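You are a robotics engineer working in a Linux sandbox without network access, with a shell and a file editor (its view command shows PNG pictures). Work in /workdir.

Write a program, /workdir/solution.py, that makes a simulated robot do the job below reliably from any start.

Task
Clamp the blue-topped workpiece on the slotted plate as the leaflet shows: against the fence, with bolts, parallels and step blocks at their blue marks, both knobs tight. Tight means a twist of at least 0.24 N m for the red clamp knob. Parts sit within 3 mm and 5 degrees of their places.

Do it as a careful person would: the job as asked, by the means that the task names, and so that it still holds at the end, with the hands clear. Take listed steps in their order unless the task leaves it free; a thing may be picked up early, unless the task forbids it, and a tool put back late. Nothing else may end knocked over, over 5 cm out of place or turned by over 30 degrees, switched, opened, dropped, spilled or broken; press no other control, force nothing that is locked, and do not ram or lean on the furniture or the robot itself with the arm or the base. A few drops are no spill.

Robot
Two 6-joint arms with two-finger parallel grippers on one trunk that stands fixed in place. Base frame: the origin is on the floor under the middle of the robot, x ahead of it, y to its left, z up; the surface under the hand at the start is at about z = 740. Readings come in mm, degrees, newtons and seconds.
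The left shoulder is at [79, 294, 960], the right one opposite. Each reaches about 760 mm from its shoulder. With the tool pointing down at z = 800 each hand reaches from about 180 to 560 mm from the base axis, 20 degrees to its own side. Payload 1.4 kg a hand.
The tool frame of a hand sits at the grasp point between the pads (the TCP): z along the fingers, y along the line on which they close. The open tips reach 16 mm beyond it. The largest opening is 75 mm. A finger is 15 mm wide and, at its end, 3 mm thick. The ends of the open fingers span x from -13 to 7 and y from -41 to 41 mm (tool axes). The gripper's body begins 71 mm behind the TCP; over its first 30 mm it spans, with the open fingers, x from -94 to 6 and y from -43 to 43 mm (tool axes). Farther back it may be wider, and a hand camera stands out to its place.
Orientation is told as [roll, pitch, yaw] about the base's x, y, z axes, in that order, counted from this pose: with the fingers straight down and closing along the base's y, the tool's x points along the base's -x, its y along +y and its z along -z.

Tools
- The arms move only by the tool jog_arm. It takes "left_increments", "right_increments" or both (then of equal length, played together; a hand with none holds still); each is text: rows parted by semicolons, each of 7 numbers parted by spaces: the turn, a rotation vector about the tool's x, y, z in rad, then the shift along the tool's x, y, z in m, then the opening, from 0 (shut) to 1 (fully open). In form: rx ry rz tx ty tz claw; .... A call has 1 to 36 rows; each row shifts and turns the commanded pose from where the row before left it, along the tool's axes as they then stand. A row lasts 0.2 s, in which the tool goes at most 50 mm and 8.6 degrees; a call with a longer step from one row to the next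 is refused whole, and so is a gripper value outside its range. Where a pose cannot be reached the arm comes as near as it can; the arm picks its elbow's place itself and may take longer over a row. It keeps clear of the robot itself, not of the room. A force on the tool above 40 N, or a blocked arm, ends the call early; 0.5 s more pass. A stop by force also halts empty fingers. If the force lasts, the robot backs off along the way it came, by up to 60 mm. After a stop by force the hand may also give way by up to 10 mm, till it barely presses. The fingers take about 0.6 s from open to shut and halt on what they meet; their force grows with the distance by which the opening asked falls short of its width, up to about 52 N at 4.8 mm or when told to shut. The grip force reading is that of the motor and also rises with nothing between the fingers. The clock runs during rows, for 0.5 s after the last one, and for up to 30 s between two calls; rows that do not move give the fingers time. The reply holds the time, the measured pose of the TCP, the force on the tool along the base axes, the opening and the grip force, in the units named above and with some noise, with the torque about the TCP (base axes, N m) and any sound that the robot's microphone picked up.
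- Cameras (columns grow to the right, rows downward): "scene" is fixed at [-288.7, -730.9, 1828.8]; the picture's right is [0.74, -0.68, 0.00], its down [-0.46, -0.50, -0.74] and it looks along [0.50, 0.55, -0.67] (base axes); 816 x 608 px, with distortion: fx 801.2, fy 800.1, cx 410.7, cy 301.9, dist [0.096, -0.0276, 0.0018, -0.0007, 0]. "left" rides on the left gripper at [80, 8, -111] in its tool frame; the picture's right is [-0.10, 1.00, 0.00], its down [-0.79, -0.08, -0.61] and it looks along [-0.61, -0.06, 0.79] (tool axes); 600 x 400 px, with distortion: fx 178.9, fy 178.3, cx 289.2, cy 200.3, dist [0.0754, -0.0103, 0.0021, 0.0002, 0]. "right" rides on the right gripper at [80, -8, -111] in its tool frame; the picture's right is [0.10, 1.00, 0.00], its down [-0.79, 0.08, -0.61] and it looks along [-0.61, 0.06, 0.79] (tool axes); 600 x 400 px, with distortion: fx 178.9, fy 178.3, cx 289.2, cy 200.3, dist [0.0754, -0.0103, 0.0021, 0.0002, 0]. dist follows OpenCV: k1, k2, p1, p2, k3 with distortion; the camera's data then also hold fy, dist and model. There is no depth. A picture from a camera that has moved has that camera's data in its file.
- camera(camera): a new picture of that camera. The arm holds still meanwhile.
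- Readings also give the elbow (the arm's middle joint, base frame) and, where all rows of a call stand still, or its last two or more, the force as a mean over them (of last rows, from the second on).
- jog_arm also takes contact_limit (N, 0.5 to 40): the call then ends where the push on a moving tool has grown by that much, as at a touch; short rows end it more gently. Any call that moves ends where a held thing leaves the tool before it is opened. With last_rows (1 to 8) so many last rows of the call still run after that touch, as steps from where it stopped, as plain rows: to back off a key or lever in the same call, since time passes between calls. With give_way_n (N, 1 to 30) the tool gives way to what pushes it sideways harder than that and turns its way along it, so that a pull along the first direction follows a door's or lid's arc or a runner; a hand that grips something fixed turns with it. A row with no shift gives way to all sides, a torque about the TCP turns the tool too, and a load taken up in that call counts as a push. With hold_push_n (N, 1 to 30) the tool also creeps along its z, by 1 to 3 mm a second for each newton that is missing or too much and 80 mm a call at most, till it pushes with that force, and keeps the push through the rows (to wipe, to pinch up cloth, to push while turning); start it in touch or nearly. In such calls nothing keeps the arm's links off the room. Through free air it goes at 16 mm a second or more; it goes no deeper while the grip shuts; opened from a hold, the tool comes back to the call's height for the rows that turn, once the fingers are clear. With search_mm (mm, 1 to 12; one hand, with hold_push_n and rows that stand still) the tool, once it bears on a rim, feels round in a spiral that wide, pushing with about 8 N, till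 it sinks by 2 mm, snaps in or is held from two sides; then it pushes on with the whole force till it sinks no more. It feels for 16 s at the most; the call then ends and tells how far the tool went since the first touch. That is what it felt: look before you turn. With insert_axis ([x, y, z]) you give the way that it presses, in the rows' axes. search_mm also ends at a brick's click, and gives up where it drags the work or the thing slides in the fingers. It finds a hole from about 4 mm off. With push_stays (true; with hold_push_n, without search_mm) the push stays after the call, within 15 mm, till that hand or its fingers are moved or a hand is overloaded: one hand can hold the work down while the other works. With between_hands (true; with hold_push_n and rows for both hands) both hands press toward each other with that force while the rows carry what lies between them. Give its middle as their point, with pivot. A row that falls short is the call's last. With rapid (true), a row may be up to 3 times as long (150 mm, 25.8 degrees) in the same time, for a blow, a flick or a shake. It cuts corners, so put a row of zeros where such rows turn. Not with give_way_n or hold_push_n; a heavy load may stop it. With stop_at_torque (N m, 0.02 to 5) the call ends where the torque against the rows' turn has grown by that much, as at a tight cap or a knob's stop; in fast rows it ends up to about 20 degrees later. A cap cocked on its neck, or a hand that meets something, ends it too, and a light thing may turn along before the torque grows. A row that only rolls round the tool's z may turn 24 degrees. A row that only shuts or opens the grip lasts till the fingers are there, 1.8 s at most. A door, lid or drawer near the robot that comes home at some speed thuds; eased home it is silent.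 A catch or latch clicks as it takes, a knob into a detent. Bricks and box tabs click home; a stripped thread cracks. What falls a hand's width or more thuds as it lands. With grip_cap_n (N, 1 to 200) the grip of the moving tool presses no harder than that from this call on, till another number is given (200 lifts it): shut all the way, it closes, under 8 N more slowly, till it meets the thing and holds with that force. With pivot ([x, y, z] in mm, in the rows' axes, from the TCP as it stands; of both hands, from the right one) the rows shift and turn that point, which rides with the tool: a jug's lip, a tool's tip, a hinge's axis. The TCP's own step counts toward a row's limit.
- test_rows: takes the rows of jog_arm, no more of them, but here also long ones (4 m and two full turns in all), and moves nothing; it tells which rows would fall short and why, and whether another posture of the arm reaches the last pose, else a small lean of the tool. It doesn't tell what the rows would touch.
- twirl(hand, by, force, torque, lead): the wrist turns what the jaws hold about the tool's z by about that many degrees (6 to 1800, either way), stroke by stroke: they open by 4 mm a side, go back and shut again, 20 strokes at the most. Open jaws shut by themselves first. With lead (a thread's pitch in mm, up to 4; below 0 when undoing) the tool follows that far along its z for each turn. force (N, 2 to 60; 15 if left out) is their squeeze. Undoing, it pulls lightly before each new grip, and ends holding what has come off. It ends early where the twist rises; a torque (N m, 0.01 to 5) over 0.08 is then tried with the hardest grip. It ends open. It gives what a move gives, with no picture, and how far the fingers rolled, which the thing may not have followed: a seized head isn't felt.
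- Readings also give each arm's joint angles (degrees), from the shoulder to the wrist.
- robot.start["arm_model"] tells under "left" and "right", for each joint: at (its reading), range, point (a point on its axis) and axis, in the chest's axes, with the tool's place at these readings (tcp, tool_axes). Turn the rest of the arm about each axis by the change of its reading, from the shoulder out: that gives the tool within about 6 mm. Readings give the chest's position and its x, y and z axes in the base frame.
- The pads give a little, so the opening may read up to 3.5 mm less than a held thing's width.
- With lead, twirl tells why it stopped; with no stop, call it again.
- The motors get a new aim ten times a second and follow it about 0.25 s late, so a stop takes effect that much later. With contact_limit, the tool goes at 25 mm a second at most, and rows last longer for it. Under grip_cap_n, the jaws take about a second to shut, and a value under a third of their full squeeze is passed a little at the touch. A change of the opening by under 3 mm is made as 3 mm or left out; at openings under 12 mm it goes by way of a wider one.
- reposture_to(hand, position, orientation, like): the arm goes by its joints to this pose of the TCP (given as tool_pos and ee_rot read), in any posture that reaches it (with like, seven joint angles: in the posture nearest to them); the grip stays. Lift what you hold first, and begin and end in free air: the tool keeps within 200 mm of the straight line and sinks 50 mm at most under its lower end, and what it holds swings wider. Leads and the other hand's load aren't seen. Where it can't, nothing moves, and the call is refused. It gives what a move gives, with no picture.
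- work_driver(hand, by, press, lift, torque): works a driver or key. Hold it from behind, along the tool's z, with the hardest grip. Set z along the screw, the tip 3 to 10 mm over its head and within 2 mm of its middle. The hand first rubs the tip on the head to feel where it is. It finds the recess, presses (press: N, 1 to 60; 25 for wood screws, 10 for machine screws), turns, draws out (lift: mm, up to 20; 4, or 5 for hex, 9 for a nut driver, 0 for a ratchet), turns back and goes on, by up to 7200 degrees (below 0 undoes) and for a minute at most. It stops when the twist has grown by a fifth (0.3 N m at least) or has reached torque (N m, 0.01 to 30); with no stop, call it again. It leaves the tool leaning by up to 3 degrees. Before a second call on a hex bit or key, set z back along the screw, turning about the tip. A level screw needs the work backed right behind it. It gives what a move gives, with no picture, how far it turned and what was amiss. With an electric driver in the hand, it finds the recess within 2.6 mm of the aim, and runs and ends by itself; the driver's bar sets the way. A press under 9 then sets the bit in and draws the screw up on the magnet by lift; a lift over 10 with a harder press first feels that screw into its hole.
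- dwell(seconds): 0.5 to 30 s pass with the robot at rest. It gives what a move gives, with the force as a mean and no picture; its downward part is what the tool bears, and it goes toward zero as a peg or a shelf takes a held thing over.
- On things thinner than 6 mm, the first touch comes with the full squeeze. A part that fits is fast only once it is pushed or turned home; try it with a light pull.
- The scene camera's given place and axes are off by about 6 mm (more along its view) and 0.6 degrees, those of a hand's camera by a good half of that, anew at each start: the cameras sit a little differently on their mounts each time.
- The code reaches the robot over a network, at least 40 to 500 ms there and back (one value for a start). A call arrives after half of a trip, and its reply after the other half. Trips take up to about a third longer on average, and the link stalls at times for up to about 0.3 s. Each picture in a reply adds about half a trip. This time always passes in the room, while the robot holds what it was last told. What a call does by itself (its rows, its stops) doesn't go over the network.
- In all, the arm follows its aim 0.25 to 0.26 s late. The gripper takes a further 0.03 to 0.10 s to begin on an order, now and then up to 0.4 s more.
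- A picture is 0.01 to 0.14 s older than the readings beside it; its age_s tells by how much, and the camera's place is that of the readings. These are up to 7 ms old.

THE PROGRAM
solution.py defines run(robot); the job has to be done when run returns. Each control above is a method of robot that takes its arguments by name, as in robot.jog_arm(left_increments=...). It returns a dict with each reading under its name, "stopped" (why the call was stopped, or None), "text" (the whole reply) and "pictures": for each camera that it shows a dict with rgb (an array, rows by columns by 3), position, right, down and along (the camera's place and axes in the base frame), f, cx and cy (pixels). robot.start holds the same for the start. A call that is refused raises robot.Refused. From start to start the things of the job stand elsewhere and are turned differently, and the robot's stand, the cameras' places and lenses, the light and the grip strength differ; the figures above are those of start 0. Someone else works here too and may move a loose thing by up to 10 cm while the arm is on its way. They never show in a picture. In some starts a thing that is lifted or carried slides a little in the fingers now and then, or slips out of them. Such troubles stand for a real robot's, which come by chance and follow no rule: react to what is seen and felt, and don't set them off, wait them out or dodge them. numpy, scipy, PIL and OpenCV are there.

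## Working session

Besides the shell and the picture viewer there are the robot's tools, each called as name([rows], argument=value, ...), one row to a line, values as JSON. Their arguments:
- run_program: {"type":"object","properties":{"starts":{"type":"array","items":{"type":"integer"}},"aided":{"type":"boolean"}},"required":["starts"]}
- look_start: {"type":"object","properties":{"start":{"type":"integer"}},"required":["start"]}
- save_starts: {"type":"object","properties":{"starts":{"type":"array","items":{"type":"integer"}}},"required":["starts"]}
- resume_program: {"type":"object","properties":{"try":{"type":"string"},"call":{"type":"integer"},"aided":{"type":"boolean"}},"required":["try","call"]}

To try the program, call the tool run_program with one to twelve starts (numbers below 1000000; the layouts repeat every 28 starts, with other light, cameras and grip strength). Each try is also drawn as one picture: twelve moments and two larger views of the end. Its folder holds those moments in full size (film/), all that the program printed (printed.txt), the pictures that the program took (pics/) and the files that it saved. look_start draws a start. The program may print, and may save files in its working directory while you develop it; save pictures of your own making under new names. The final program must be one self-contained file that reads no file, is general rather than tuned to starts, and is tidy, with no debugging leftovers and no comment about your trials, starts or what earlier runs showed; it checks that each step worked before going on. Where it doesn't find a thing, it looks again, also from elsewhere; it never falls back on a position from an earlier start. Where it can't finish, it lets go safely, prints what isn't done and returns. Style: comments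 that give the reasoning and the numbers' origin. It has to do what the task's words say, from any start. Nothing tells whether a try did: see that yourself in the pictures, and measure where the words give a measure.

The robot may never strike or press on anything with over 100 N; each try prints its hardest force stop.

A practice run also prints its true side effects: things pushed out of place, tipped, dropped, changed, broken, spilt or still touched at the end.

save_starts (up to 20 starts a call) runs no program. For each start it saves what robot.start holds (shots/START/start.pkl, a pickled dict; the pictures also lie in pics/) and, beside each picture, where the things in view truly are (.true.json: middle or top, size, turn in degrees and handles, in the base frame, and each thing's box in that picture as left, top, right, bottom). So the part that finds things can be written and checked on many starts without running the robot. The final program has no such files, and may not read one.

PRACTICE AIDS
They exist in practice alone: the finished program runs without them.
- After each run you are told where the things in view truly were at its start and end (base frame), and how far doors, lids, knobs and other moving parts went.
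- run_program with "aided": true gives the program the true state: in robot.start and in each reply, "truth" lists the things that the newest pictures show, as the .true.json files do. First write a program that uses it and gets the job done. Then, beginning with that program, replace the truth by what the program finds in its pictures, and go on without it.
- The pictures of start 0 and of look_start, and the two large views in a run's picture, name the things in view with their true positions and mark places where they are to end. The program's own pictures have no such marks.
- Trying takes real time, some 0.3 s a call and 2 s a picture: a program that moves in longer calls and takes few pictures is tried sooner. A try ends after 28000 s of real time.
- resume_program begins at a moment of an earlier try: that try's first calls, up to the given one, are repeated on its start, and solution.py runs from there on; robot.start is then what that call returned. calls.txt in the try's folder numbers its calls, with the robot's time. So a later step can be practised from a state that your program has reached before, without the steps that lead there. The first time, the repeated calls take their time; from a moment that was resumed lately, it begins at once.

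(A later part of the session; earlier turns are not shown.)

```bash
cd /workdir && cat src/50_* src/75_*
```

```text
# ---------------------------------------------------------------- where a hand truly is

def gravity_load(q):
    """Rough torques (N m) that the arm's weight puts on shoulder, elbow and wrist."""
    upper, lower, hand = np.moveaxis(np.radians(np.cumsum(q[..., 1:4], -1)), -1, 0)
    wrist = 1.8 * np.sin(hand)
    elbow = wrist + 5.4 * np.sin(lower - 0.24)
    return np.stack([elbow + 9.3 * np.sin(upper), elbow, wrist], -1)


def friction(q):
    """By how many degrees each joint trails its command; most of all the loaded shoulder."""
    return np.array([0.2, 0.35 + 0.045 * abs(gravity_load(q)[0]), 0.4, 0.28, 0.43, 0.37])


class Calibration:
    """Kalman filter for the difference between an arm's readings and its true pose.

    Every picture that shows the plate or the fingers refines it. What the model leaves
    unexplained goes into a local term, which fades as the joints move on.
    """

    BASE, OFFSET, CAMERA = slice(0, 6), slice(6, 12), slice(12, 18)
    SAG, LASH, LOCAL = slice(18, 21), slice(21, 27), slice(27, 33)
    LOCAL_SPREAD = np.array([0.07, 0.07, 0.07, 0.12, 0.12, 0.12])
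    FLOOR = np.diag([0.1, 0.1, 0.1, 0.03, 0.03, 0.03]) ** 2  # no picture is trusted beyond this
    ROUGH_PLATE = shift(430, 0, 740 - TABLE)

    def __init__(self, side):
        self.side = side
        self.state = np.zeros(33)
        self.state[self.SAG] = 0.05, 0.02, 0.25
        self.state[self.LASH] = -0.12, 0, 0, 0, -0.05, 0
        self.covariance = np.diag(np.r_[
            200, 200, 10, 0.3, 0.3, 3,
            0.3, 1.5, 1.5, 3, 3, 3,
            2, 2, 4.5, 0.3, 0.3, 0.3,
            0.03, 0.05, 0.15,
            0.08, 0.02, 0.02, 0.03, 0.05, 0.05,
            self.LOCAL_SPREAD] ** 2)

    def base(self, state=None):
        return twist((self.state if state is None else state)[self.BASE]) @ inv(self.ROUGH_PLATE)

    def mount(self, state=None):
        state = self.state if state is None else state
        return CAMERA_MOUNT[self.side] @ twist(state[self.CAMERA])

    def error(self, q, play, state):
        sag = np.zeros(np.shape(q))
        sag[..., 1:4] = state[self.SAG] * gravity_load(q)
        return state[self.OFFSET] + state[self.LOCAL] + state[self.LASH] * play + sag

    def tool(self, q, play=0, state=None):
        state = self.state if state is None else state
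        return self.base(state) @ forward(q + self.error(q, play, state), self.side)

    def joints(self, tool, play=0):
        """The readings at which the tool truly is at the given pose or poses."""
        true = backward(inv(self.base()) @ tool, self.side)
        return true - self.error(true - self.error(true, play, self.state), play, self.state)

    def fade(self, travel):
        keep = np.ones(len(self.state))
        keep[self.LOCAL] = np.exp(-travel / 80)
        self.state *= keep
        self.covariance *= np.outer(keep, keep)
        fresh = (1 - keep[self.LOCAL] ** 2) * self.LOCAL_SPREAD ** 2
        self.covariance[self.LOCAL, self.LOCAL] += np.diag(fresh)

    def doubt(self, predict):
        """One-sigma twists of a predicted pose, as the columns of a matrix."""
        slope = jacobian(predict, self.state)
        return np.linalg.cholesky(slope @ self.covariance @ slope.T + self.FLOOR)

    def absorb(self, predict, pose, information):
        """Take in a measured pose; `predict` gives that pose for any state."""
        noise = inv(information + 1e-4 * np.eye(6)) + self.FLOOR
        state = self.state
        for _ in range(3):
            slope = jacobian(predict, state)
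            gain = self.covariance @ slope.T @ inv(slope @ self.covariance @ slope.T + noise)
            miss = untwist(inv(predict(state)) @ pose) + slope @ (state - self.state)
            state = self.state + gain @ miss
        self.state = state
        self.covariance = self.covariance - gain @ slope @ self.covariance
        self.covariance = (self.covariance + self.covariance.T) / 2


# ---------------------------------------------------------------- driving an arm

class Mishap(Exception):
    """A step did not go as planned; the message tells how."""


class Arm:
    """Drives one arm in joint space, making up for the friction in its joints.

    A joint stays put until its command leads by its `friction`, and then moves in jerks of a
    few tenths of a degree. So moves add that lead, and `settle` trims what is left.
    """

    FROM_REST = np.array([0.9, 1.1, 0.9, 0.8, 0.75, 0.7])  # the share of it that a trim needs
    JERK = 0.1
    MOST_BIAS = np.array([1, 2, 2, 3, 3, 1.5])  # a step block held far out bends a joint so far
    # The elbow is no use for trimming: near full reach it turns far for little effect.
    SUBSETS = grid([0, 1], [0, 1], [0], [0, 1], [0, 1], [0, 1])[1:].astype(bool)
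    SHOULDER_LIFT = 1  # the joint that moves a hand most nearly up and down

    def __init__(self, robot, name):
        self.robot, self.name = robot, name
        self.side = 1 if name == "left" else -1
        self.model = Calibration(self.side)
        self.q, self.play = None, np.zeros(6)
        self.read(robot.start)
        self.command = self.q.copy()
        self.lead = np.zeros(6)  # from -1 to 1: which way each joint's friction is taken up
        self.bias = np.zeros(6)  # what the command needs besides, mostly for weight
        self.claw = min(self.opening / MAX_OPENING, 1.0)
        self.load, self.hold = None, None  # the thing in the fingers and its pose there
        self.width = 0.0  # its width; the pads give, so the opening reads less
        self.brown = np.zeros(3)  # the table's colour in this hand's camera
        self.failures = []  # the joint angles at which something has gone wrong

    def read(self, reply):
        self.reply = reply
        self.opening = reply[self.name + "_grip_width"]
        # The joint angles are rounded to 0.1 degrees; the tool's pose tells them more finely.
        q = np.delete(reply[self.name + "_joint angles"], 2)
        pose = shift(*reply[self.name + "_tool_pos"])
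        pose[:3, :3] = Rotation.from_euler("xyz", reply[self.name + "_ee_rot"], True).as_matrix()
        self.note(q, pose @ FINGERS_DOWN, 30)

    def note(self, q, pose, trust):
        """Take new joint angles, drawn towards a pose of the tool; the more, the less `trust`."""
        weight = np.array([10, 10, 10, 18, 18, 18])
        slope = jacobian(lambda x: forward(x, self.side), q) * weight[:, None]
        miss = untwist(inv(forward(q, self.side)) @ pose) * weight
        q = q + np.linalg.solve(slope.T @ slope + trust ** 2 * np.eye(6), slope.T @ miss)
        if self.q is not None:
            self.model.fade(abs(q - self.q).sum())
            self.play = (self.play + (q - self.q) / 0.15).clip(-1, 1)
        self.q = q

    def fail(self, message):
        """A mishap that the present posture may be to blame for."""
        self.failures.append(self.q)
        return Mishap(message)

    def distrust(self, q):
        """A cost for postures like those that have failed before."""
        return sum(2.5 * np.exp(-(abs(np.nan_to_num(q) - bad).max(-1) / 15) ** 2) for bad in self.failures)

    @property
    def tool(self):
        return self.model.tool(self.q, self.play)

    @property
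    def shoulder(self):
        return apply(self.model.base(), SHOULDER[None] * [1, self.side, 1])[0]

    def joints(self, tool):
        return self.model.joints(tool, self.play)

    def steps(self, path):
        poses = forward(np.array(path), self.side)
        return untwist(inv(poses[:-1]) @ poses[1:])

    def send(self, commands):
        """Play rows of joint commands."""
        path = [self.command]
        for command, step in zip(commands, self.steps([self.command, *commands])):
            # A row may go 50 mm and 8.6 degrees.
            parts = int(max(norm(step[:3]) / 46, norm(step[3:]) / 8)) + 1
            path += list(np.linspace(path[-1], command, parts + 1)[1:])
        for first in range(1, len(path), 36):
            chunk = path[first:first + 36]
            steps = self.steps([self.command, *chunk])
            rows = [[*np.radians(step[3:]), *step[:3] / 1000, self.claw] for step in steps]
            text = "; ".join(" ".join(f"{number:.8f}" for number in row) for row in rows)
            try:
                self.read(self.robot.jog_arm(**{self.name + "_increments": text}))
            except self.robot.Refused as refusal:
                raise Mishap(f"a move of the {self.name} arm was refused") from refusal
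            self.command = np.array(chunk[-1])
            if self.reply["stopped"] or "out of reach" in self.reply["text"]:
                raise self.halt(f"the {self.name} arm was stopped ({self.reply['stopped'] or 'out of reach'})")

    def synchronise(self):
        """Tell the robot its commanded pose outright; as a sum of rows it creeps by millimetres."""
        pose = forward(self.command, self.side)
        angles = Rotation.from_matrix((pose @ FINGERS_DOWN)[:3, :3]).as_euler("xyz", True)
        with contextlib.suppress(self.robot.Refused):
            self.read(self.robot.reposture_to(
                hand=self.name, position=pose[:3, 3].tolist(), orientation=angles.tolist(),
                like=np.insert(self.command, 2, 0).tolist()))

    def halt(self, message):
        """After a move that ended early, start afresh from where the arm is."""
        self.command, self.lead, self.bias = self.q.copy(), np.zeros(6), np.zeros(6)
        self.synchronise()
        return self.fail(message)

    def rows(self, waypoints, step):
        """Joint commands through the waypoints, at most `step` mm or step / 5 degrees a row."""
        path = [self.q]
        for goal in waypoints:
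            start = path[-1]
            moves = self.steps(np.linspace(start, goal, 9))
            size = max(norm(moves[:, :3], axis=1).max(), 5 * norm(moves[:, 3:], axis=1).max())
            path += list(np.linspace(start, goal, int(8 * size / step) + 2)[1:])
        commands = []
        for before, after in zip(path, path[1:]):
            self.lead = (self.lead + (after - before) / 0.15).clip(-1, 1)
            commands.append(after + self.bias + self.lead * friction(after))
        return commands

    def follow(self, waypoints, step=30, free=True):
        """Go through joint waypoints. Moves in free air also teach the bias."""
        commands = self.rows(waypoints, step)
        self.send(commands + commands[-1:])
        if free:
            if norm(self.steps([self.q, waypoints[-1]]) * [1, 1, 1, 5, 5, 5]) > 40:
                raise self.halt(f"the {self.name} arm fell short of its aim")
            self.bias = (self.bias + 0.7 * (waypoints[-1] - self.q)).clip(-self.MOST_BIAS, self.MOST_BIAS)

    def line(self, goal, step=12, free=True):
        """Go straight to a tool pose."""
        start = self.tool
        move = untwist(inv(start) @ goal)
        shares = np.linspace(0, 1, int(norm(move * [1, 1, 1, 3, 3, 3]) / 12) + 2)[1:]
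        path = self.joints(np.array([start @ twist(move * share) for share in shares]))
        if joint_room(path).min() < 0:
            raise Mishap(f"a pose is out of the {self.name} arm's reach")
        self.follow(path, step, free)

    def miss(self, goal, point):
        """Shift of a point of the tool, and turn, that would bring the tool to `goal`."""
        now = self.tool
        turned = untwist(goal @ inv(now))[3:]
        return np.r_[apply(goal, point[None])[0] - apply(now, point[None])[0], turned]

    def slope(self, point, q):
        """Shift of a point of the tool, and turn, for a degree of each joint; in the columns."""
        axes = np.kron(np.eye(2), self.model.tool(q)[:3, :3])
        return axes @ jacobian(lambda x: self.model.tool(x) @ shift(*point), q)

    def settle(self, goal, slack, point, on_arc=False):
        """Trim the joints until a point of the tool is within `slack` (a twist) of the goal.

        Each joint that is moved adds a jerk's worth of scatter, so the fewest and gentlest
        joints that can take up the error are used, and the slack grows from trim to trim. With
        `on_arc`, the sideways error is counted from the arc that `sink` will follow. Returns
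        whether the tool was there already.
        """
        slope, across = self.slope(point, self.q), np.eye(6)
        if on_arc:
            across[:, Z] = -slope[:, self.SHOULDER_LIFT] / slope[Z, self.SHOULDER_LIFT]
        across /= np.array(slack)[:, None]
        slope = across @ slope
        for trims in range(10):
            miss = across @ self.miss(goal, point)
            options = []
            for used in self.SUBSETS:
                change = np.zeros(6)
                few = slope[:, used]
                change[used] = np.linalg.solve(few.T @ few + np.eye(used.sum()), few.T @ miss)
                scatter = (few ** 2).sum() * self.JERK ** 2
                options.append((((miss - slope @ change) ** 2).sum() + scatter, change))
            left, change = min(options, key=lambda option: option[0])
            if abs(miss).max() < 1 + 0.07 * trims or left > 0.85 * miss @ miss:
                return trims == 0
            change = change.clip(-2, 2).round(3)
            lead = np.where(change == 0, self.lead, np.sign(change))
            aim = self.command + 0.85 * change + (lead - self.lead) * self.FROM_REST * friction(self.q)
            self.lead = lead
            self.send([aim, aim])
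            if (abs(aim - self.q - self.bias) > friction(self.q) + 1.5).any():
                self.relax()  # something holds the hand back; trims would only wind the arm up
                break
        return False

    def relax(self):
        """Stop pressing, so that the hand does not spring when it comes free."""
        self.lead = np.zeros(6)
        self.send([self.q + self.bias])

    def up_the_arc(self, tool, point, height):
        """The pose from which `sink` lowers a point of the tool by `height`, to the pose `tool`."""
        q = self.joints(tool)
        q[self.SHOULDER_LIFT] += height / self.slope(point, q)[Z, self.SHOULDER_LIFT]
        return self.model.tool(q, self.play)

    def sink(self, point, distance, spare):
        """Lower a point of the tool by `distance` at least, aiming `spare` further; or raise it.

        Only one joint turns. The way is a little aslant, but the other joints, eased of their
        lead, stay stuck, so no jerk leads off it. If it ends short, some more lead tells a touch
        from a stuck joint.
        """
        def height():
            return self.tool[Z] @ np.r_[point, 1]

        joint, way, level = self.SHOULDER_LIFT, np.sign(distance + spare), height() - distance
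        per_mm = -1 / self.slope(point, self.q)[Z, joint]
        aim = self.command - self.lead * self.FROM_REST * friction(self.q)
        aim[joint] = (self.q + self.bias + way * friction(self.q))[joint] + per_mm * (distance + spare)
        self.lead = way * np.eye(6)[joint]
        self.send([*np.linspace(self.command, aim, int(abs(distance + spare) / 2) + 3)[1:], aim])
        for _ in range(2):
            if way * (height() - level) > 0:
                self.send([self.command + 0.3 * self.lead] * 2)

    def grip(self, opening):
        """Set the fingers' opening and give them time to get there."""
        self.claw = float(np.clip(opening / MAX_OPENING, 0, 1))
        self.send([self.command] * 2)

    def picture(self):
        """A new picture. It comes without readings, but its camera's place tells the joints."""
        picture = self.robot.camera(camera=self.name)["pictures"][self.name]
        pose = shift(*picture["position"])
        axes = np.c_[picture["right"], picture["down"], picture["along"]]
        pose[:3, :3] = Rotation.from_matrix(axes).as_matrix()
        self.note(self.q, pose @ inv(CAMERA_MOUNT[self.side]), 2)
        return picture


# ---------------------------------------------------------------- finding the parts

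class Scout:
    """Finds the parts and keeps track of them."""

    # Table points that together show each arm's half of the bench; more for a second round.
    TOURS = [{1: [(-140, 40), (-130, 230), (0, 280), (185, 265), (140, 70)],
              -1: [(-140, -120), (-140, -310), (-20, -280), (110, -290), (100, -170)]},
             {1: [(-120, 140), (-60, 320), (60, 200), (100, 320), (230, 290), (120, 0)],
              -1: [(-120, -30), (-80, -220), (-100, -400), (30, -390), (30, -210), (190, -330),
                   (130, -90)]}]
    # True parts score 1.0 to 1.7 from close by and a little less from afar; chance gives up to 0.8.
    LIKELY, SURE, CLEAR = 0.65, 0.9, 1.1

    def __init__(self, rig):
        self.rig, self.bench = rig, rig.bench

    def tour(self, arm, number):
        return [view for x, y in self.TOURS[number % 2][arm.side]
                for view in self.rig.look(arm, (x, y, TABLE), 230, radius=90)]

    def survey(self):
        """Calibrate the arms and find the fixtures and the parts."""
        bench, views = self.bench, []
        for arm in self.rig.arms:
            self.rig.calibrate(arm)
            views += self.tour(arm, 0)
        bench.fixtures[LEAFLET] = find_leaflet(views)
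        del bench.zones[LEAFLET_ZONE]
        board = find_board(views)
        if board.support > 0.3:
            bench.fixtures[BOARD] = board.pose
        # What is found masks its place for the rest, so the clearest sightings go first. Before
        # all come the bolts, whose shiny ends look like other parts lying behind them.
        self.assign(views, bench.missing(BOLT), self.SURE)
        self.assign(views, bench.missing(), self.CLEAR)
        self.assign(views, bench.missing(), self.LIKELY)
        if bench.missing():
            views += self.tour(self.rig.arms[1], 1) + self.tour(self.rig.arms[0], 1)
            self.assign(views, bench.missing(), self.LIKELY)
        bench.chart(views)
        del bench.zones[TALL_ZONE]
        bench.begun = True

    def sightings(self, views, kind, centre, half, spots, but, expected=()):
        board = self.bench.fixtures.get(BOARD)
        seats = [board @ place for place in BOARD_PLACES.get(kind, []) if board is not None]
        seats = [pose for pose in seats if norm((kind.middle(pose) - centre)[:2]) < half]
        found = find(views, kind, self.bench.ground(centre, half), self.bench.solids(but), spots,
                     expected, seats)
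        missed = [pose for thing in but if thing.kind is kind for pose in thing.not_at]
        for s in found:
            s.score -= 0.2 * max(kind.matches(s.pose, missed) - 1, 0)
            # The plate's lands and rim look just like a parallel, and on them it hardly shows.
            if kind is PARALLEL and (abs(s.middle[:2]) < [75, 147]).all():
                s.score += 0.3 if kind.matches(s.pose, expected) else -9
        found.sort(key=lambda s: -s.score)
        return [s for s in found if not any(
            t.overlaps(s) for t in self.bench.things if t.pose is not None and t not in but)]

    def assign(self, views, things, least, centre=np.zeros(3), half=500):
        """Give the things the best sightings round a point."""
        missing, seen = list(things), []
        if any(thing.kind is FENCE for thing in things):
            missing += [Thing(CAP), Thing(CAP)]
        kinds = dict.fromkeys(thing.kind for thing in missing)
        found = [s for kind in kinds for s in self.sightings(views, kind, centre, half, 11, things)]
        for sighting in found:
            # Far from the plate lie the other jobs' parts, some of which look much alike.
            sighting.score -= max(norm(sighting.middle) - 400, 0) / 300
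        for sighting in sorted(found, key=lambda s: -s.score):
            takers = [thing for thing in missing if thing.kind is sighting.kind]
            if takers and sighting.score > least and not any(t.overlaps(sighting) for t in seen):
                takers[0].pose = sighting.pose
                missing.remove(takers[0])
                seen.append(takers[0])

    def views_of(self, point, distance, radius, count):
        """Views of a point from different sides, by the nearer arm if it can."""
        views = []
        for arm in sorted(self.rig.arms, key=lambda arm: norm(arm.shoulder - point)):
            while len(views) < count:
                more = self.rig.look(arm, point, distance, radius=radius, tilt=35, avoid=views)
                if not more:
                    break
                views += more
        return views

    def inspect(self, thing, sure):
        """Look closely at where a thing should be, and renew its pose; None if it is not there."""
        kind, centre = thing.kind, thing.middle
        views = self.views_of(centre, 140, kind.solid.radius, 2)
        expected = [thing.pose, thing.goal] if thing.near_goal() else [thing.pose]
        found = self.sightings(views, kind, centre, 35, 2, [thing], expected)
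        # Its own shadow can score as well as a black part, so where it is expected comes first.
        best = max((s for s in found if s.score > sure), default=None,
                   key=lambda s: s.score + 0.4 * kind.matches(s.pose, expected[:1]))
        thing.pose = best and best.pose
        if thing.pose is not None and not thing.near_goal():
            self.ground(thing, views)
        for rival in (STRAP, BLOCK, CAP):
            if thing.pose is not None and rival.paint is kind.paint and rival is not kind:
                if any(s.score > best.score and thing.overlaps(s)
                       for s in self.sightings(views, rival, thing.middle, 25, 1, [thing])):
                    thing.pose = None

    def ground(self, thing, views):
        """Pictures tell height only to 2 or 3 mm, so a part that near a support is set on it."""
        levels = np.array([TABLE, TABLE + 8, 0] + [TABLE + 17] * (thing.kind is WASHER))
        gaps = levels - thing.kind.solid.lowest(thing.pose)
        if abs(gaps).min() < 3.5:
            pose = raised(thing.pose, gaps[abs(gaps).argmin()])
            thing.pose = Fit(views, thing.kind.solid, pose, flat_doubt(pose, 2, 1, 0.1),
                             self.bench.solids([thing])).pose

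    def review(self, things, sideways=1.5, height=0.15):
        """Measure built-in parts, whose height is known, from two sides."""
        middle = np.mean([thing.middle for thing in things], 0)
        radius = max(norm(thing.middle - middle) + thing.kind.solid.radius for thing in things)
        views = self.views_of(middle, max(130, 2.5 * radius), radius, 2)
        for thing in things:
            basis = flat_doubt(thing.pose, sideways, 2, height)
            thing.pose = Fit(views, thing.kind.solid, thing.pose, basis, self.bench.solids([thing])).pose

    def locate(self, thing):
        """Make sure of a thing's pose; if it has gone, search round its place and then all over."""
        last = thing.last_known if thing.last_known is not None else thing.pose
        centre = None if last is None else thing.kind.middle(last)
        for attempt in range(6):
            if attempt == 1 and thing.last_known is not None:
                thing.pose = thing.last_known
            elif attempt in (2, 3) and last is not None:
                views = self.views_of(centre * [1, 1, 0] + [0, 0, TABLE], 120 + 50 * attempt, 90, 3)
                self.assign(views, [thing], self.LIKELY, centre, 150)
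            elif attempt > 1:
                views = [view for arm in self.rig.arms for view in self.tour(arm, attempt)]
                self.assign(views, [thing], self.LIKELY)
            if thing.pose is not None:
                self.inspect(thing, self.SURE - 0.035 * attempt)
            if thing.pose is not None:
                return
        raise Mishap(f"a {thing.kind.name} was not found")
```

```bash
cd /workdir && cat src/80_* src/85_*
```

```text
# ---------------------------------------------------------------- planning grasps

def on_finger(points, margin):
    """Which points (tool frame) lie within the finger's outline, seen along the closing axis."""
    x, z = points[..., X], points[..., Z]
    back = np.interp(z, [-72, -12, 8, FINGER_TIP], [-88, -29.5, -11, FINGER_END])
    return (z < FINGER_TIP + margin) & (x < FINGER_FRONT + margin) & (x > back - margin)


@functools.cache
class Grasps:
    """The ways to hold a kind of part: tool poses in the part's frame, widths and costs."""

    CELL = 1.5
    PAD = (points := grid(np.arange(-30, 7, CELL), [0], np.arange(15.25, -8, -CELL)))[on_finger(points, 0)]

    def __init__(self, kind):
        found = [self.sample(kind, pinch, angle)
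                 for pinch in kind.pinches for angle in np.arange(0, 360, 7.5)]
        self.tools, self.widths, self.costs = (np.concatenate(column) for column in zip(*found))

    def sample(self, kind, pinch, angle):
        """The grasps of a pair of faces whose fingers point one way."""
        corners = np.vstack([box(x0, x1, 0, 0, z0, z1) for x0, x1, z0, z1 in pinch.faces])
        local = apply(turn(Y, -angle), corners)
        low, size = local.min(0), np.ptp(local, axis=0)
        depths = np.unique(np.minimum([6, 9, 13, 18, 26, 36, 48, size[Z] - 1.2], size[Z] + 3))
        side = np.clip(size[X] / 2 - 5, 0, 21)
        aside = low[X] + size[X] / 2 + np.linspace(-side, side, 2 * round(side / 7) + 1)
        tools = np.array([turn(Y, angle) @ shift(x, 0, low[Z] + depth - FINGER_TIP) @ flip
                          for x in aside for depth in depths for flip in turns(2)])
        pad = apply(tools, self.PAD)
        x, z = pad[..., X, None], pad[..., Z, None]
        x0, x1, z0, z1 = pinch.faces.T
        touch = ((x > x0) & (x < x1) & (z > z0) & (z < z1)).any(-1)
        area = touch.sum(1) * self.CELL ** 2 + 1e-6
        centre = (touch[..., None] * pad).sum(1) * self.CELL ** 2 / area[:, None]
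        skin = apply(inv(pinch.frame), kind.skin)
        lever = norm((centre - skin.mean(0))[:, ::2], axis=1)
        # The part must stay out of the palm, and its wider places away from the fingers.
        held = apply(inv(tools), skin)
        wider = abs(skin[:, Y]) > pinch.width / 2 + 0.3
        fits = (held[..., Z].min(1) > -52) & ~on_finger(held[:, wider], 1.5).any(1) & (area > 20)
        costs = 50 / np.minimum(area, 160) + lever / 18 + pinch.width ** 2 / 9000
        return pinch.frame @ tools[fits], np.full(fits.sum(), pinch.width), costs[fits]


class Stop:
    """Somewhere a part is taken from or brought to, with what each grasp costs there.

    `poses` are equally good poses of the part. From each it must also be able to make the
    `moves` (motions in the world frame). Tilting the fingers by `tilt` degrees costs one unit.
    With `closing`, they have to close along that world axis.
    """

    SPARE = 3.5  # mm between a pad and the part as the fingers come and go

    def __init__(self, rig, kind, poses, relief, moves=(), tilt=40, toll=0, closing=None):
        self.rig, self.kind, self.poses, self.relief = rig, kind, poses, relief
        self.grasps = Grasps(kind)
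        self.moves = [np.eye(4), *moves]
        tools = poses[:, None] @ self.grasps.tools
        # With a level closing axis the fingers can come and go straight down and up.
        sound = (tools[..., Z, Z] < -0.36) & (abs(tools[..., Z, Y]) < 0.3)
        if closing is not None:
            sound &= abs(tools[..., closing, Y]) > 0.9
        sound[sound] = (tools[sound][:, Z] @ HAND_OUTLINE.T).min(1) > TABLE
        tools = tools[sound]
        lean = np.degrees(np.arccos(-tools[:, Z, Z].clip(-1, 1)))
        self.costs = np.full((2,) + sound.shape, np.inf)
        for costs, arm in zip(self.costs, rig.arms):
            q = arm.joints(np.array([*self.moves, shift(z=35)])[:, None] @ tools)
            costs[sound] = (comfort(q).max(0) + 1.5 * stretch(q[0]) + arm.distrust(q[0])
                            + (lean / tilt) ** 2 + toll)
        self.checked = ~np.isfinite(self.costs).any(0)

    def check(self, grasps):
        """Add the cost of tight room to these grasps; that is too slow to do for all."""
        i, j = np.nonzero(~self.checked[:, grasps])
        j = grasps[j]
        self.checked[i, j] = True
        tools = self.poses[i] @ self.grasps.tools[j]
        opening = np.minimum(self.grasps.widths[j] + 2 * self.SPARE, MAX_OPENING)
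        room = np.min([self.relief.hand_room(move @ tools, opening, 0.7) for move in self.moves], 0)
        tips = FINGER_SKIN[::12] + opening[:, None, None] * [0, 0.5, 0]
        litter = self.rig.bench.in_litter(apply(tools, np.hstack([tips, tips * [1, -1, 1]])))
        self.costs[:, i, j] += np.where(room < 0, np.inf, 2.5 / (room.clip(0) + 1) + litter / 4)

    def pose_for(self, arm, grasp):
        return self.poses[self.costs[arm, :, grasp].argmin()]


class Move:
    """The first move on the cheapest way from `origin` to `target`, by way of other stops if
    that pays. Room is checked only along the way that looks best, until that way stands."""

    def __init__(self, origin, target, others=()):
        stops, grasps, self.kind = [target, *others, origin], origin.grasps, origin.kind
        unchecked = True
        while unchecked:
            unchecked = False
            visit = np.array([stop.costs.min(1).ravel() for stop in stops])
            # The cost from each stop to the target; four moves bring any part upright and there.
            onward = np.r_[0, np.full(len(others) + 1, np.inf)]
            for _ in range(4):
                arrive = (visit + onward[:, None])[:-1]
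                leave = visit + np.tile(grasps.costs, 2) + arrive.min(0)
                onward[1:] = leave[1:].min(1)
            self.cost, here = onward[-1], len(stops) - 1
            if np.isinf(self.cost):
                return
            while here:
                best = np.argsort(leave[here])[:120]
                there, (arm, grasp) = arrive[:, best[0]].argmin(), divmod(best[0], len(grasps.costs))
                if stops[here] is origin:
                    self.arm, self.target = origin.rig.arms[arm], stops[there]
                    self.width, self.hold = grasps.widths[grasp], inv(grasps.tools[grasp])
                    self.start, self.end = origin.pose_for(arm, grasp), self.target.pose_for(arm, grasp)
                for stop in (stops[here], stops[there]):
                    if not stop.checked[:, grasp].all():
                        unchecked = True
                        stop.check(np.unique(best[np.isfinite(leave[here, best])] % len(grasps.costs)))
                here = there

    def feasible(self):
        if np.isinf(self.cost):
            raise Mishap(f"neither arm has a way to take a {self.kind.name} as it is needed")
        return self


def table_spots(rig, kind, point, but=()):
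    """Free spots of the table: three where both arms reach best, and one near a point."""
    spots, room = rig.bench.free_spots(kind, but)
    far = np.max([norm((spots - arm.shoulder)[:, :2], axis=1) for arm in rig.arms], 0)
    cramped = ramp(spots[:, X] - rig.arms[0].shoulder[X], 230, 170)  # the wrist would meet the trunk
    chosen = []
    for distance in (far, far, far, norm(spots - point, axis=1)):
        cost = distance / 60 - np.minimum(room, 70) / 15 + 2.5 * cramped
        cost += sum(10 * (norm(spots - spot, axis=1) < 70) for spot in chosen)
        chosen.append(spots[cost.argmin()])
    return chosen


def table_stops(rig, thing, relief):
    kind, stops = thing.kind, []
    spots = table_spots(rig, kind, thing.middle, [thing])
    # An upright part is left so; any other may have to be turned over step by step.
    upright = (thing.pose @ kind.symmetry)[:, Z, Z].max() > 0.9
    for rest in kind.rests[:1 if upright else None]:
        alike = ((rest @ kind.symmetry @ inv(rest))[:, Z, Z] > 0.99).sum()
        stops += [Stop(rig, kind, shift(*spot) @ turn(Z, heading) @ rest @ kind.symmetry, relief,
                       toll=kind.middle(rest)[Z] / 40)
                  for spot in spots for heading in np.arange(0, 360 / alike, 30)]
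    return stops


def plan(rig, thing, target):
    """The next move of a thing towards the target: straight there, or to a spot on the table."""
    kind, relief = thing.kind, target.relief
    origin = Stop(rig, kind, thing.pose @ kind.symmetry, relief)
    move = Move(origin, target)
    if move.cost < 6:
        return move
    others = table_stops(rig, thing, relief)
    move = Move(origin, target, others)
    # At the very edge of reach it is taken askew, and swings into line as the fingers close.
    for skew in (12, 24, 36):
        if np.isfinite(move.cost):
            break
        turned = about(thing.middle, turn(Z, [skew, -skew])) @ thing.pose
        origin = Stop(rig, kind, (turned[:, None] @ kind.symmetry).reshape(-1, 4, 4), relief)
        move = Move(origin, target, others)
    return move.feasible()


# ---------------------------------------------------------------- handling parts

def in_slot(kind, pose):
    """Whether a bolt's head is under the lips of the middle slot."""
    x, y, z = pose[:3, 3]
    return kind is BOLT and abs(x) < 8 and abs(y) < LAND_END + 10 and z < SLOT_FLOOR + 6


class Handler:
    """Takes parts up and sets them down, and checks each move in the hand's camera."""

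    PAD_MIDDLE = np.array([0, 0, 8.0])
    HELD = 0.2  # the share of its outline that a held part shows at least
    # Where a part catches on a rim, it is tried at these offsets (mm) along and across the
    # camera's line of sight; along it, the picture tells least.
    OFFSETS = [(0, 0), (0, 0), (1, 0), (-1, 0), (0, 0.8), (0, -0.8), (2, 0), (-2, 0)]

    def __init__(self, rig, scout):
        self.rig, self.scout, self.bench = rig, scout, rig.bench

    def track(self, thing, arm, sideways=2.0, height=0.3):
        """Renew a thing's pose from where the hand is; Mishap if it has gone."""
        view, kind = self.rig.snap(arm), thing.kind
        sighting = Sighting([view], kind, thing.pose, flat_doubt(thing.pose, sideways, 2, height),
                            self.bench.solids([thing]))
        if sighting.fit.count < 15:
            return  # it is out of sight, so the fingers will have to tell
        # A part scores 0.6 even in a poor picture, and bare table next to nothing.
        if sighting.contrast + sighting.fit.support < max(0.55 - 0.1 * len(thing.not_at), 0.3):
            thing.not_at.append(thing.pose)
            raise Mishap(f"a {kind.name} is not where it was expected")
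        thing.pose = thing.last_known = sighting.pose

    def fit_load(self, arm, view, slide, sideways):
        """Fit the load in a picture. Its weight may have drawn it down by about `slide`."""
        down = np.r_[-arm.tool[Z, :3] * [1, 0, 1], 0, 0, 0]
        spread = np.c_[np.diag([sideways, 0.4, 0.5, 1, 1 + slide / 4, 1.5]), slide * down]
        pad = shift(*self.PAD_MIDDLE)
        basis = jacobian(lambda x: pad @ twist(spread @ x) @ inv(pad) @ arm.hold, np.zeros(7))
        return Fit([view], arm.load.kind.solid, arm.tool @ arm.hold, basis, self.bench.solids())

    def see_load(self, arm, fresh=False):
        """Check how the load sits in the fingers; returns whether it has slid.

        One picture tells little about depth, so a hold that still fits is left as it is.
        """
        view, kind = self.rig.snap(arm), arm.load.kind
        fit, loose = self.fit_load(arm, view, 0, 0.7), self.fit_load(arm, view, 3, 2 if fresh else 0.7)
        if loose.support * loose.count > 1.12 * fit.support * fit.count + 4:
            fit = loose
        if fit.support < self.HELD:
            raise Mishap(f"a {kind.name} does not sit in the fingers as it should")
        gap = untwist(inv(arm.tool @ arm.hold) @ fit.pose)
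        slid = gap @ fit.information @ gap > 25
        if fresh or slid:
            arm.hold = inv(arm.tool) @ fit.pose
        return slid

    def feel_load(self, arm, pose, doubt):
        """The load bears on what would carry it at `pose`. With its height known to within
        `doubt`, one picture tells its place, and so the hold, much better."""
        kind, view = arm.load.kind, self.rig.snap(arm)
        guess = arm.tool @ arm.hold
        ray = kind.middle(guess) - view.eye
        error = kind.solid.lowest(pose) - kind.solid.lowest(guess)
        guess = shift(*ray / ray[Z] * (error - np.clip(error, -doubt, doubt))) @ guess
        fit = Fit([view], kind.solid, guess, flat_doubt(guess, 1.5, 1, 0.15, 0.4), self.bench.solids())
        if fit.support > self.HELD:
            arm.hold = inv(arm.tool) @ fit.pose

    def headroom(self, arm, tool, relief):
        """How far the hand and its load must rise from `tool` to clear all that lies round."""
        heights = np.arange(20, 90, 5)
        tools = raised(tool, heights)
        clear = self.rig.room(arm, relief, tools, 8) >= 12
        reach = np.isfinite(comfort(arm.joints(tools), 2))
        return heights[reach & clear].min(initial=heights[reach].max(initial=35))

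    def opening_for(self, thing, tool, width):
        """The opening that leaves the fingers most room, inside and outside."""
        skin = apply(inv(tool) @ thing.pose, thing.kind.skin)
        width = 2 * abs(skin[on_finger(skin, 1), Y]).max(initial=width / 2)
        openings = np.minimum(width + np.array([6, 8, 10, 13, 16]), MAX_OPENING)
        outside = self.bench.relief([thing]).hand_room(np.repeat(tool[None], 5, 0), openings, 0.3)
        return openings[np.minimum(outside + 1, (openings - width) / 2).argmax()]

    def straddle(self, thing, move):
        """Bring the open fingers down on both sides of a thing; returns the tool's aim."""
        arm, kind = move.arm, thing.kind
        grasp = inv(thing.pose) @ move.start @ inv(move.hold)  # the tool's pose in the part's frame
        tool = thing.pose @ grasp
        arm.grip(self.opening_for(thing, tool, move.width))
        height = self.headroom(arm, tool, self.bench.relief(floor=CRUISE))
        self.rig.travel(arm, arm.joints(raised(tool, height)))
        self.track(thing, arm)
        # The last look is taken with the fingertips just above the part.
        tip = apply(tool, np.array([[0, 0, FINGER_TIP]]))[0, Z]
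        above = np.clip(apply(thing.pose, kind.solid.corners)[:, Z].max() + 6 - tip, 10, height)
        arm.line(raised(thing.pose @ grasp, above), 8)
        self.track(thing, arm)
        tool = thing.pose @ grasp
        sideways = np.clip((arm.opening - move.width) / 6, 0.7, 1.3)
        arm.settle(raised(tool, above), [sideways, sideways, 3, 1.5, 1.5, 1.5], self.PAD_MIDDLE)
        arm.line(raised(tool, 1), 5, free=False)
        slack = np.array([1.2, 1.2, 0.7, 1.5, 1.5, 1.5]) + stretch(arm.q) * np.array([0.6, 0.6, 1.5, 0, 0, 0])
        arm.settle(tool, slack, self.PAD_MIDDLE)
        if (short := -arm.miss(tool, self.PAD_MIDDLE)[Z]) > 2:
            arm.sink(self.PAD_MIDDLE, short - 2, 2)
        if arm.miss(tool, self.PAD_MIDDLE)[Z] < -2.5:
            raise arm.fail(f"the fingers did not get down round a {kind.name}")
        return tool

    def close(self, thing, move):
        move.arm.grip(0)
        if not -4.5 < move.arm.opening - move.width < 2.5:
            raise move.arm.fail(f"the fingers missed a {thing.kind.name}")

    def grasp(self, thing, move):
        arm, tool = move.arm, self.straddle(thing, move)
        # Closing squares the part to the pads and centres it; along them it stays where it was.
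        slip = untwist(inv(arm.tool) @ tool) * [1, 0, 1, 0, 1, 0]
        self.close(thing, move)
        arm.load, arm.hold, arm.width = thing, twist(slip) @ move.hold, move.width
        thing.pose = None

    def lift(self, arm):
        """Go up until the hand and its load are clear: straight, if the arm can."""
        height = self.headroom(arm, arm.tool, self.bench.relief(floor=CRUISE))
        if joint_room(arm.joints(raised(arm.tool, np.linspace(0, height, 6)))).min() > 0.5:
            arm.line(raised(arm.tool, height), 7, free=False)
        else:
            arm.sink(self.PAD_MIDDLE, -height, 0)

    def carry(self, arm, pose):
        """Bring the load to a clear height over a pose."""
        for _ in range(3):
            tool = pose @ inv(arm.hold)
            if np.isinf(comfort(arm.joints(tool), 2)):
                raise Mishap(f"the {arm.name} arm cannot bring a {arm.load.kind.name} there")
            self.rig.travel(arm, arm.joints(raised(tool, self.headroom(arm, tool, self.bench.relief()))))
            if not self.see_load(arm):
                break
        if self.bench.relief().hand_room((pose @ inv(arm.hold))[None], arm.opening + 6, -0.5) < 0:
            raise Mishap(f"a {arm.load.kind.name} has slid too far in the fingers")

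    def height(self, arm, pose):
        """How far the load is above a pose."""
        return (arm.tool @ arm.hold - pose)[Z, 3]

    def approach(self, arm, pose, least, most, slack=0.4, lean=1.0):
        """Line the load up above a pose, then let it sink to between `least` and `most` below it.

        A plain move ends up to 3 mm off, so it aims higher than the trims, which must not let
        the load touch either.
        """
        arm.line(arm.up_the_arc(pose @ inv(arm.hold), arm.hold[:3, 3], 6), 6)
        if (height := self.height(arm, pose)) < 2.5:
            arm.sink(arm.hold[:3, 3], height - 2.5, -2)
        for leeway in (1, 1.4, 1.8):
            self.see_load(arm)
            point, tool = arm.hold[:3, 3], pose @ inv(arm.hold)
            hover, sideways = arm.up_the_arc(tool, point, 4.3), leeway * slack
            if arm.settle(hover, [sideways, sideways, 2.2, lean, lean, leeway], point, on_arc=True):
                break
        arm.sink(point, self.height(arm, pose) + least, most - least)

    def push(self, arm, pose):
        """Press the load straight towards a pose; returns by how much it stays short.

        The arm is so soft that 10 mm make only 2 N sideways and 5 N downward.
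        """
        tool = pose @ inv(arm.hold)
        arm.line(tool, 3, free=False)
        return arm.miss(tool, arm.hold[:3, 3])[:3]

    def insert(self, arm, mouth, depth):
        """Lower the load by `depth` into its hole or onto its bolt, which it meets at `mouth`."""
        self.carry(arm, mouth)
        sight = unit(arm.tool @ arm.model.mount()[:, 2] * [1, 1, 0, 0])[:3]
        for offset in np.array(self.OFFSETS) @ [sight, np.cross([0, 0, 1], sight)]:
            pose = shift(*offset) @ mouth
            self.approach(arm, pose, 1.5, 3.5)
            # Sinking on aslant would jam it; now that it is guided, a straight push will do.
            self.push(arm, raised(pose, -8))
            if self.height(arm, pose) < -2:
                self.push(arm, raised(pose, -depth - 4))
                if self.height(arm, pose) < -0.6 * depth:
                    return
            self.feel_load(arm, mouth, 1)
        raise arm.fail(f"a {arm.load.kind.name} would not go in")

    def lower(self, arm, pose):
        """Press the load lightly down to a pose, and check that it has got there."""
        for press in (3, 7):
            self.push(arm, raised(pose, -press))
            if self.height(arm, pose) < 3:
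                return
        raise arm.fail(f"a {arm.load.kind.name} does not go all the way down")

    def touch_down(self, arm, pose, slack):
        """Stand the load, which is above it, on a flat support; returns how far off it lands."""
        self.approach(arm, pose, -1, 4, slack, 1.8)
        if self.height(arm, pose) > 4.5:  # all it might meet is 9 mm high or more
            raise arm.fail(f"a {arm.load.kind.name} met something before it was down")
        self.feel_load(arm, pose, 0)
        return norm((arm.tool @ arm.hold - pose)[:2, 3])

    def put(self, arm, pose):
        """Stand the load at a pose, lifting it again as long as it lands too far off."""
        for allowed in (0.9, 1.1, 1.3, 1.5):
            if self.touch_down(arm, pose, 0.5) < allowed:
                return

    def let_go(self, arm, pose):
        """Let go of the load, which then rests at about `pose`, and lift the hand off it."""
        arm.relax()
        thing = arm.load
        thing.pose = arm.tool @ arm.hold
        arm.grip(self.opening_for(thing, arm.tool, arm.width))
        arm.load = None
        thing.pose = thing.last_known = shift(*(thing.pose - pose)[:2, 3]) @ pose
        self.lift(arm)

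    def release(self, arm, pose):
        """Let go of the load and see where it has come to rest."""
        thing = arm.load
        self.let_go(arm, pose)
        self.track(thing, arm, 1.5, 0.15)

    def fetch(self, thing, target):
        """Take a thing in a grasp that suits the stop that `target()` makes; returns the move."""
        for _ in range(6):
            self.scout.locate(thing)
            stop = target()
            move = plan(self.rig, thing, stop)
            self.grasp(thing, move)
            self.lift(move.arm)
            self.see_load(move.arm, fresh=True)
            if move.target is stop:
                return move
            self.carry(move.arm, move.end)
            self.touch_down(move.arm, move.end, 1.5)
            self.release(move.arm, move.end)
        raise Mishap(f"a {thing.kind.name} could not be brought into a fit grasp")

    def set_aside(self, arm):
        """Put the load down on a free spot of the table, however it sits in the fingers."""
        thing, relief = arm.load, self.bench.relief()
        self.lift(arm)
        spots = table_spots(self.rig, thing.kind, arm.tool[:3, 3])
        poses = np.array([shift(*spot) @ turn(Z, heading) @ rest @ same for spot in spots
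                          for heading in range(0, 360, 30) for rest in thing.kind.rests
                          for same in thing.kind.symmetry])
        tools = poses @ inv(arm.hold)
        cost = comfort(arm.joints(tools)) + 6 * tools[:, Z, Z] - poses[:, Z, Z]
        best = np.argsort(cost)[:min(60, np.isfinite(cost).sum())]
        if not len(best):
            raise Mishap(f"there is nowhere to put a {thing.kind.name} down")
        # If it has slid up between the fingers, it must be let go just above the table.
        gaps = np.arange(0, 40, 2)
        room = np.array([relief.hand_room(raised(tools[best], gap), arm.opening + 6) for gap in gaps])
        lowest = np.where(room.max(0) > 1, gaps[(room > 1).argmax(0)], 99)
        choice = (cost[best] + lowest).argmin()
        tool = raised(tools[best[choice]], lowest[choice])
        self.rig.travel(arm, arm.joints(raised(tool, self.headroom(arm, tool, relief))))
        self.rig.snap(arm)
        arm.line(raised(tool, -1), 5, free=False)
        self.let_go(arm, poses[best[choice]])

    def recover(self):
        """After a mishap: empty the hands safely and take them clear."""
        for arm in self.rig.arms:
            if arm.load:
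                arm.grip(0)
                pose = arm.tool @ arm.hold
                if arm.opening < 2.5:
                    arm.load.pose = arm.load.last_known = pose  # the search begins where it fell
                    arm.load = None
                elif in_slot(arm.load.kind, pose):
                    self.let_go(arm, pose)
                else:
                    self.set_aside(arm)
            elif arm.claw == 0:
                arm.grip(arm.opening + 10)
            if abs(arm.q - PARKED).max() > 10:
                self.lift(arm)

    def withdraw(self):
        """End with empty hands, well clear of the work."""
        for _ in range(3):
            with contextlib.suppress(Mishap):
                self.recover()
                for arm in self.rig.arms:
                    self.rig.travel(arm, PARKED)
                return
```

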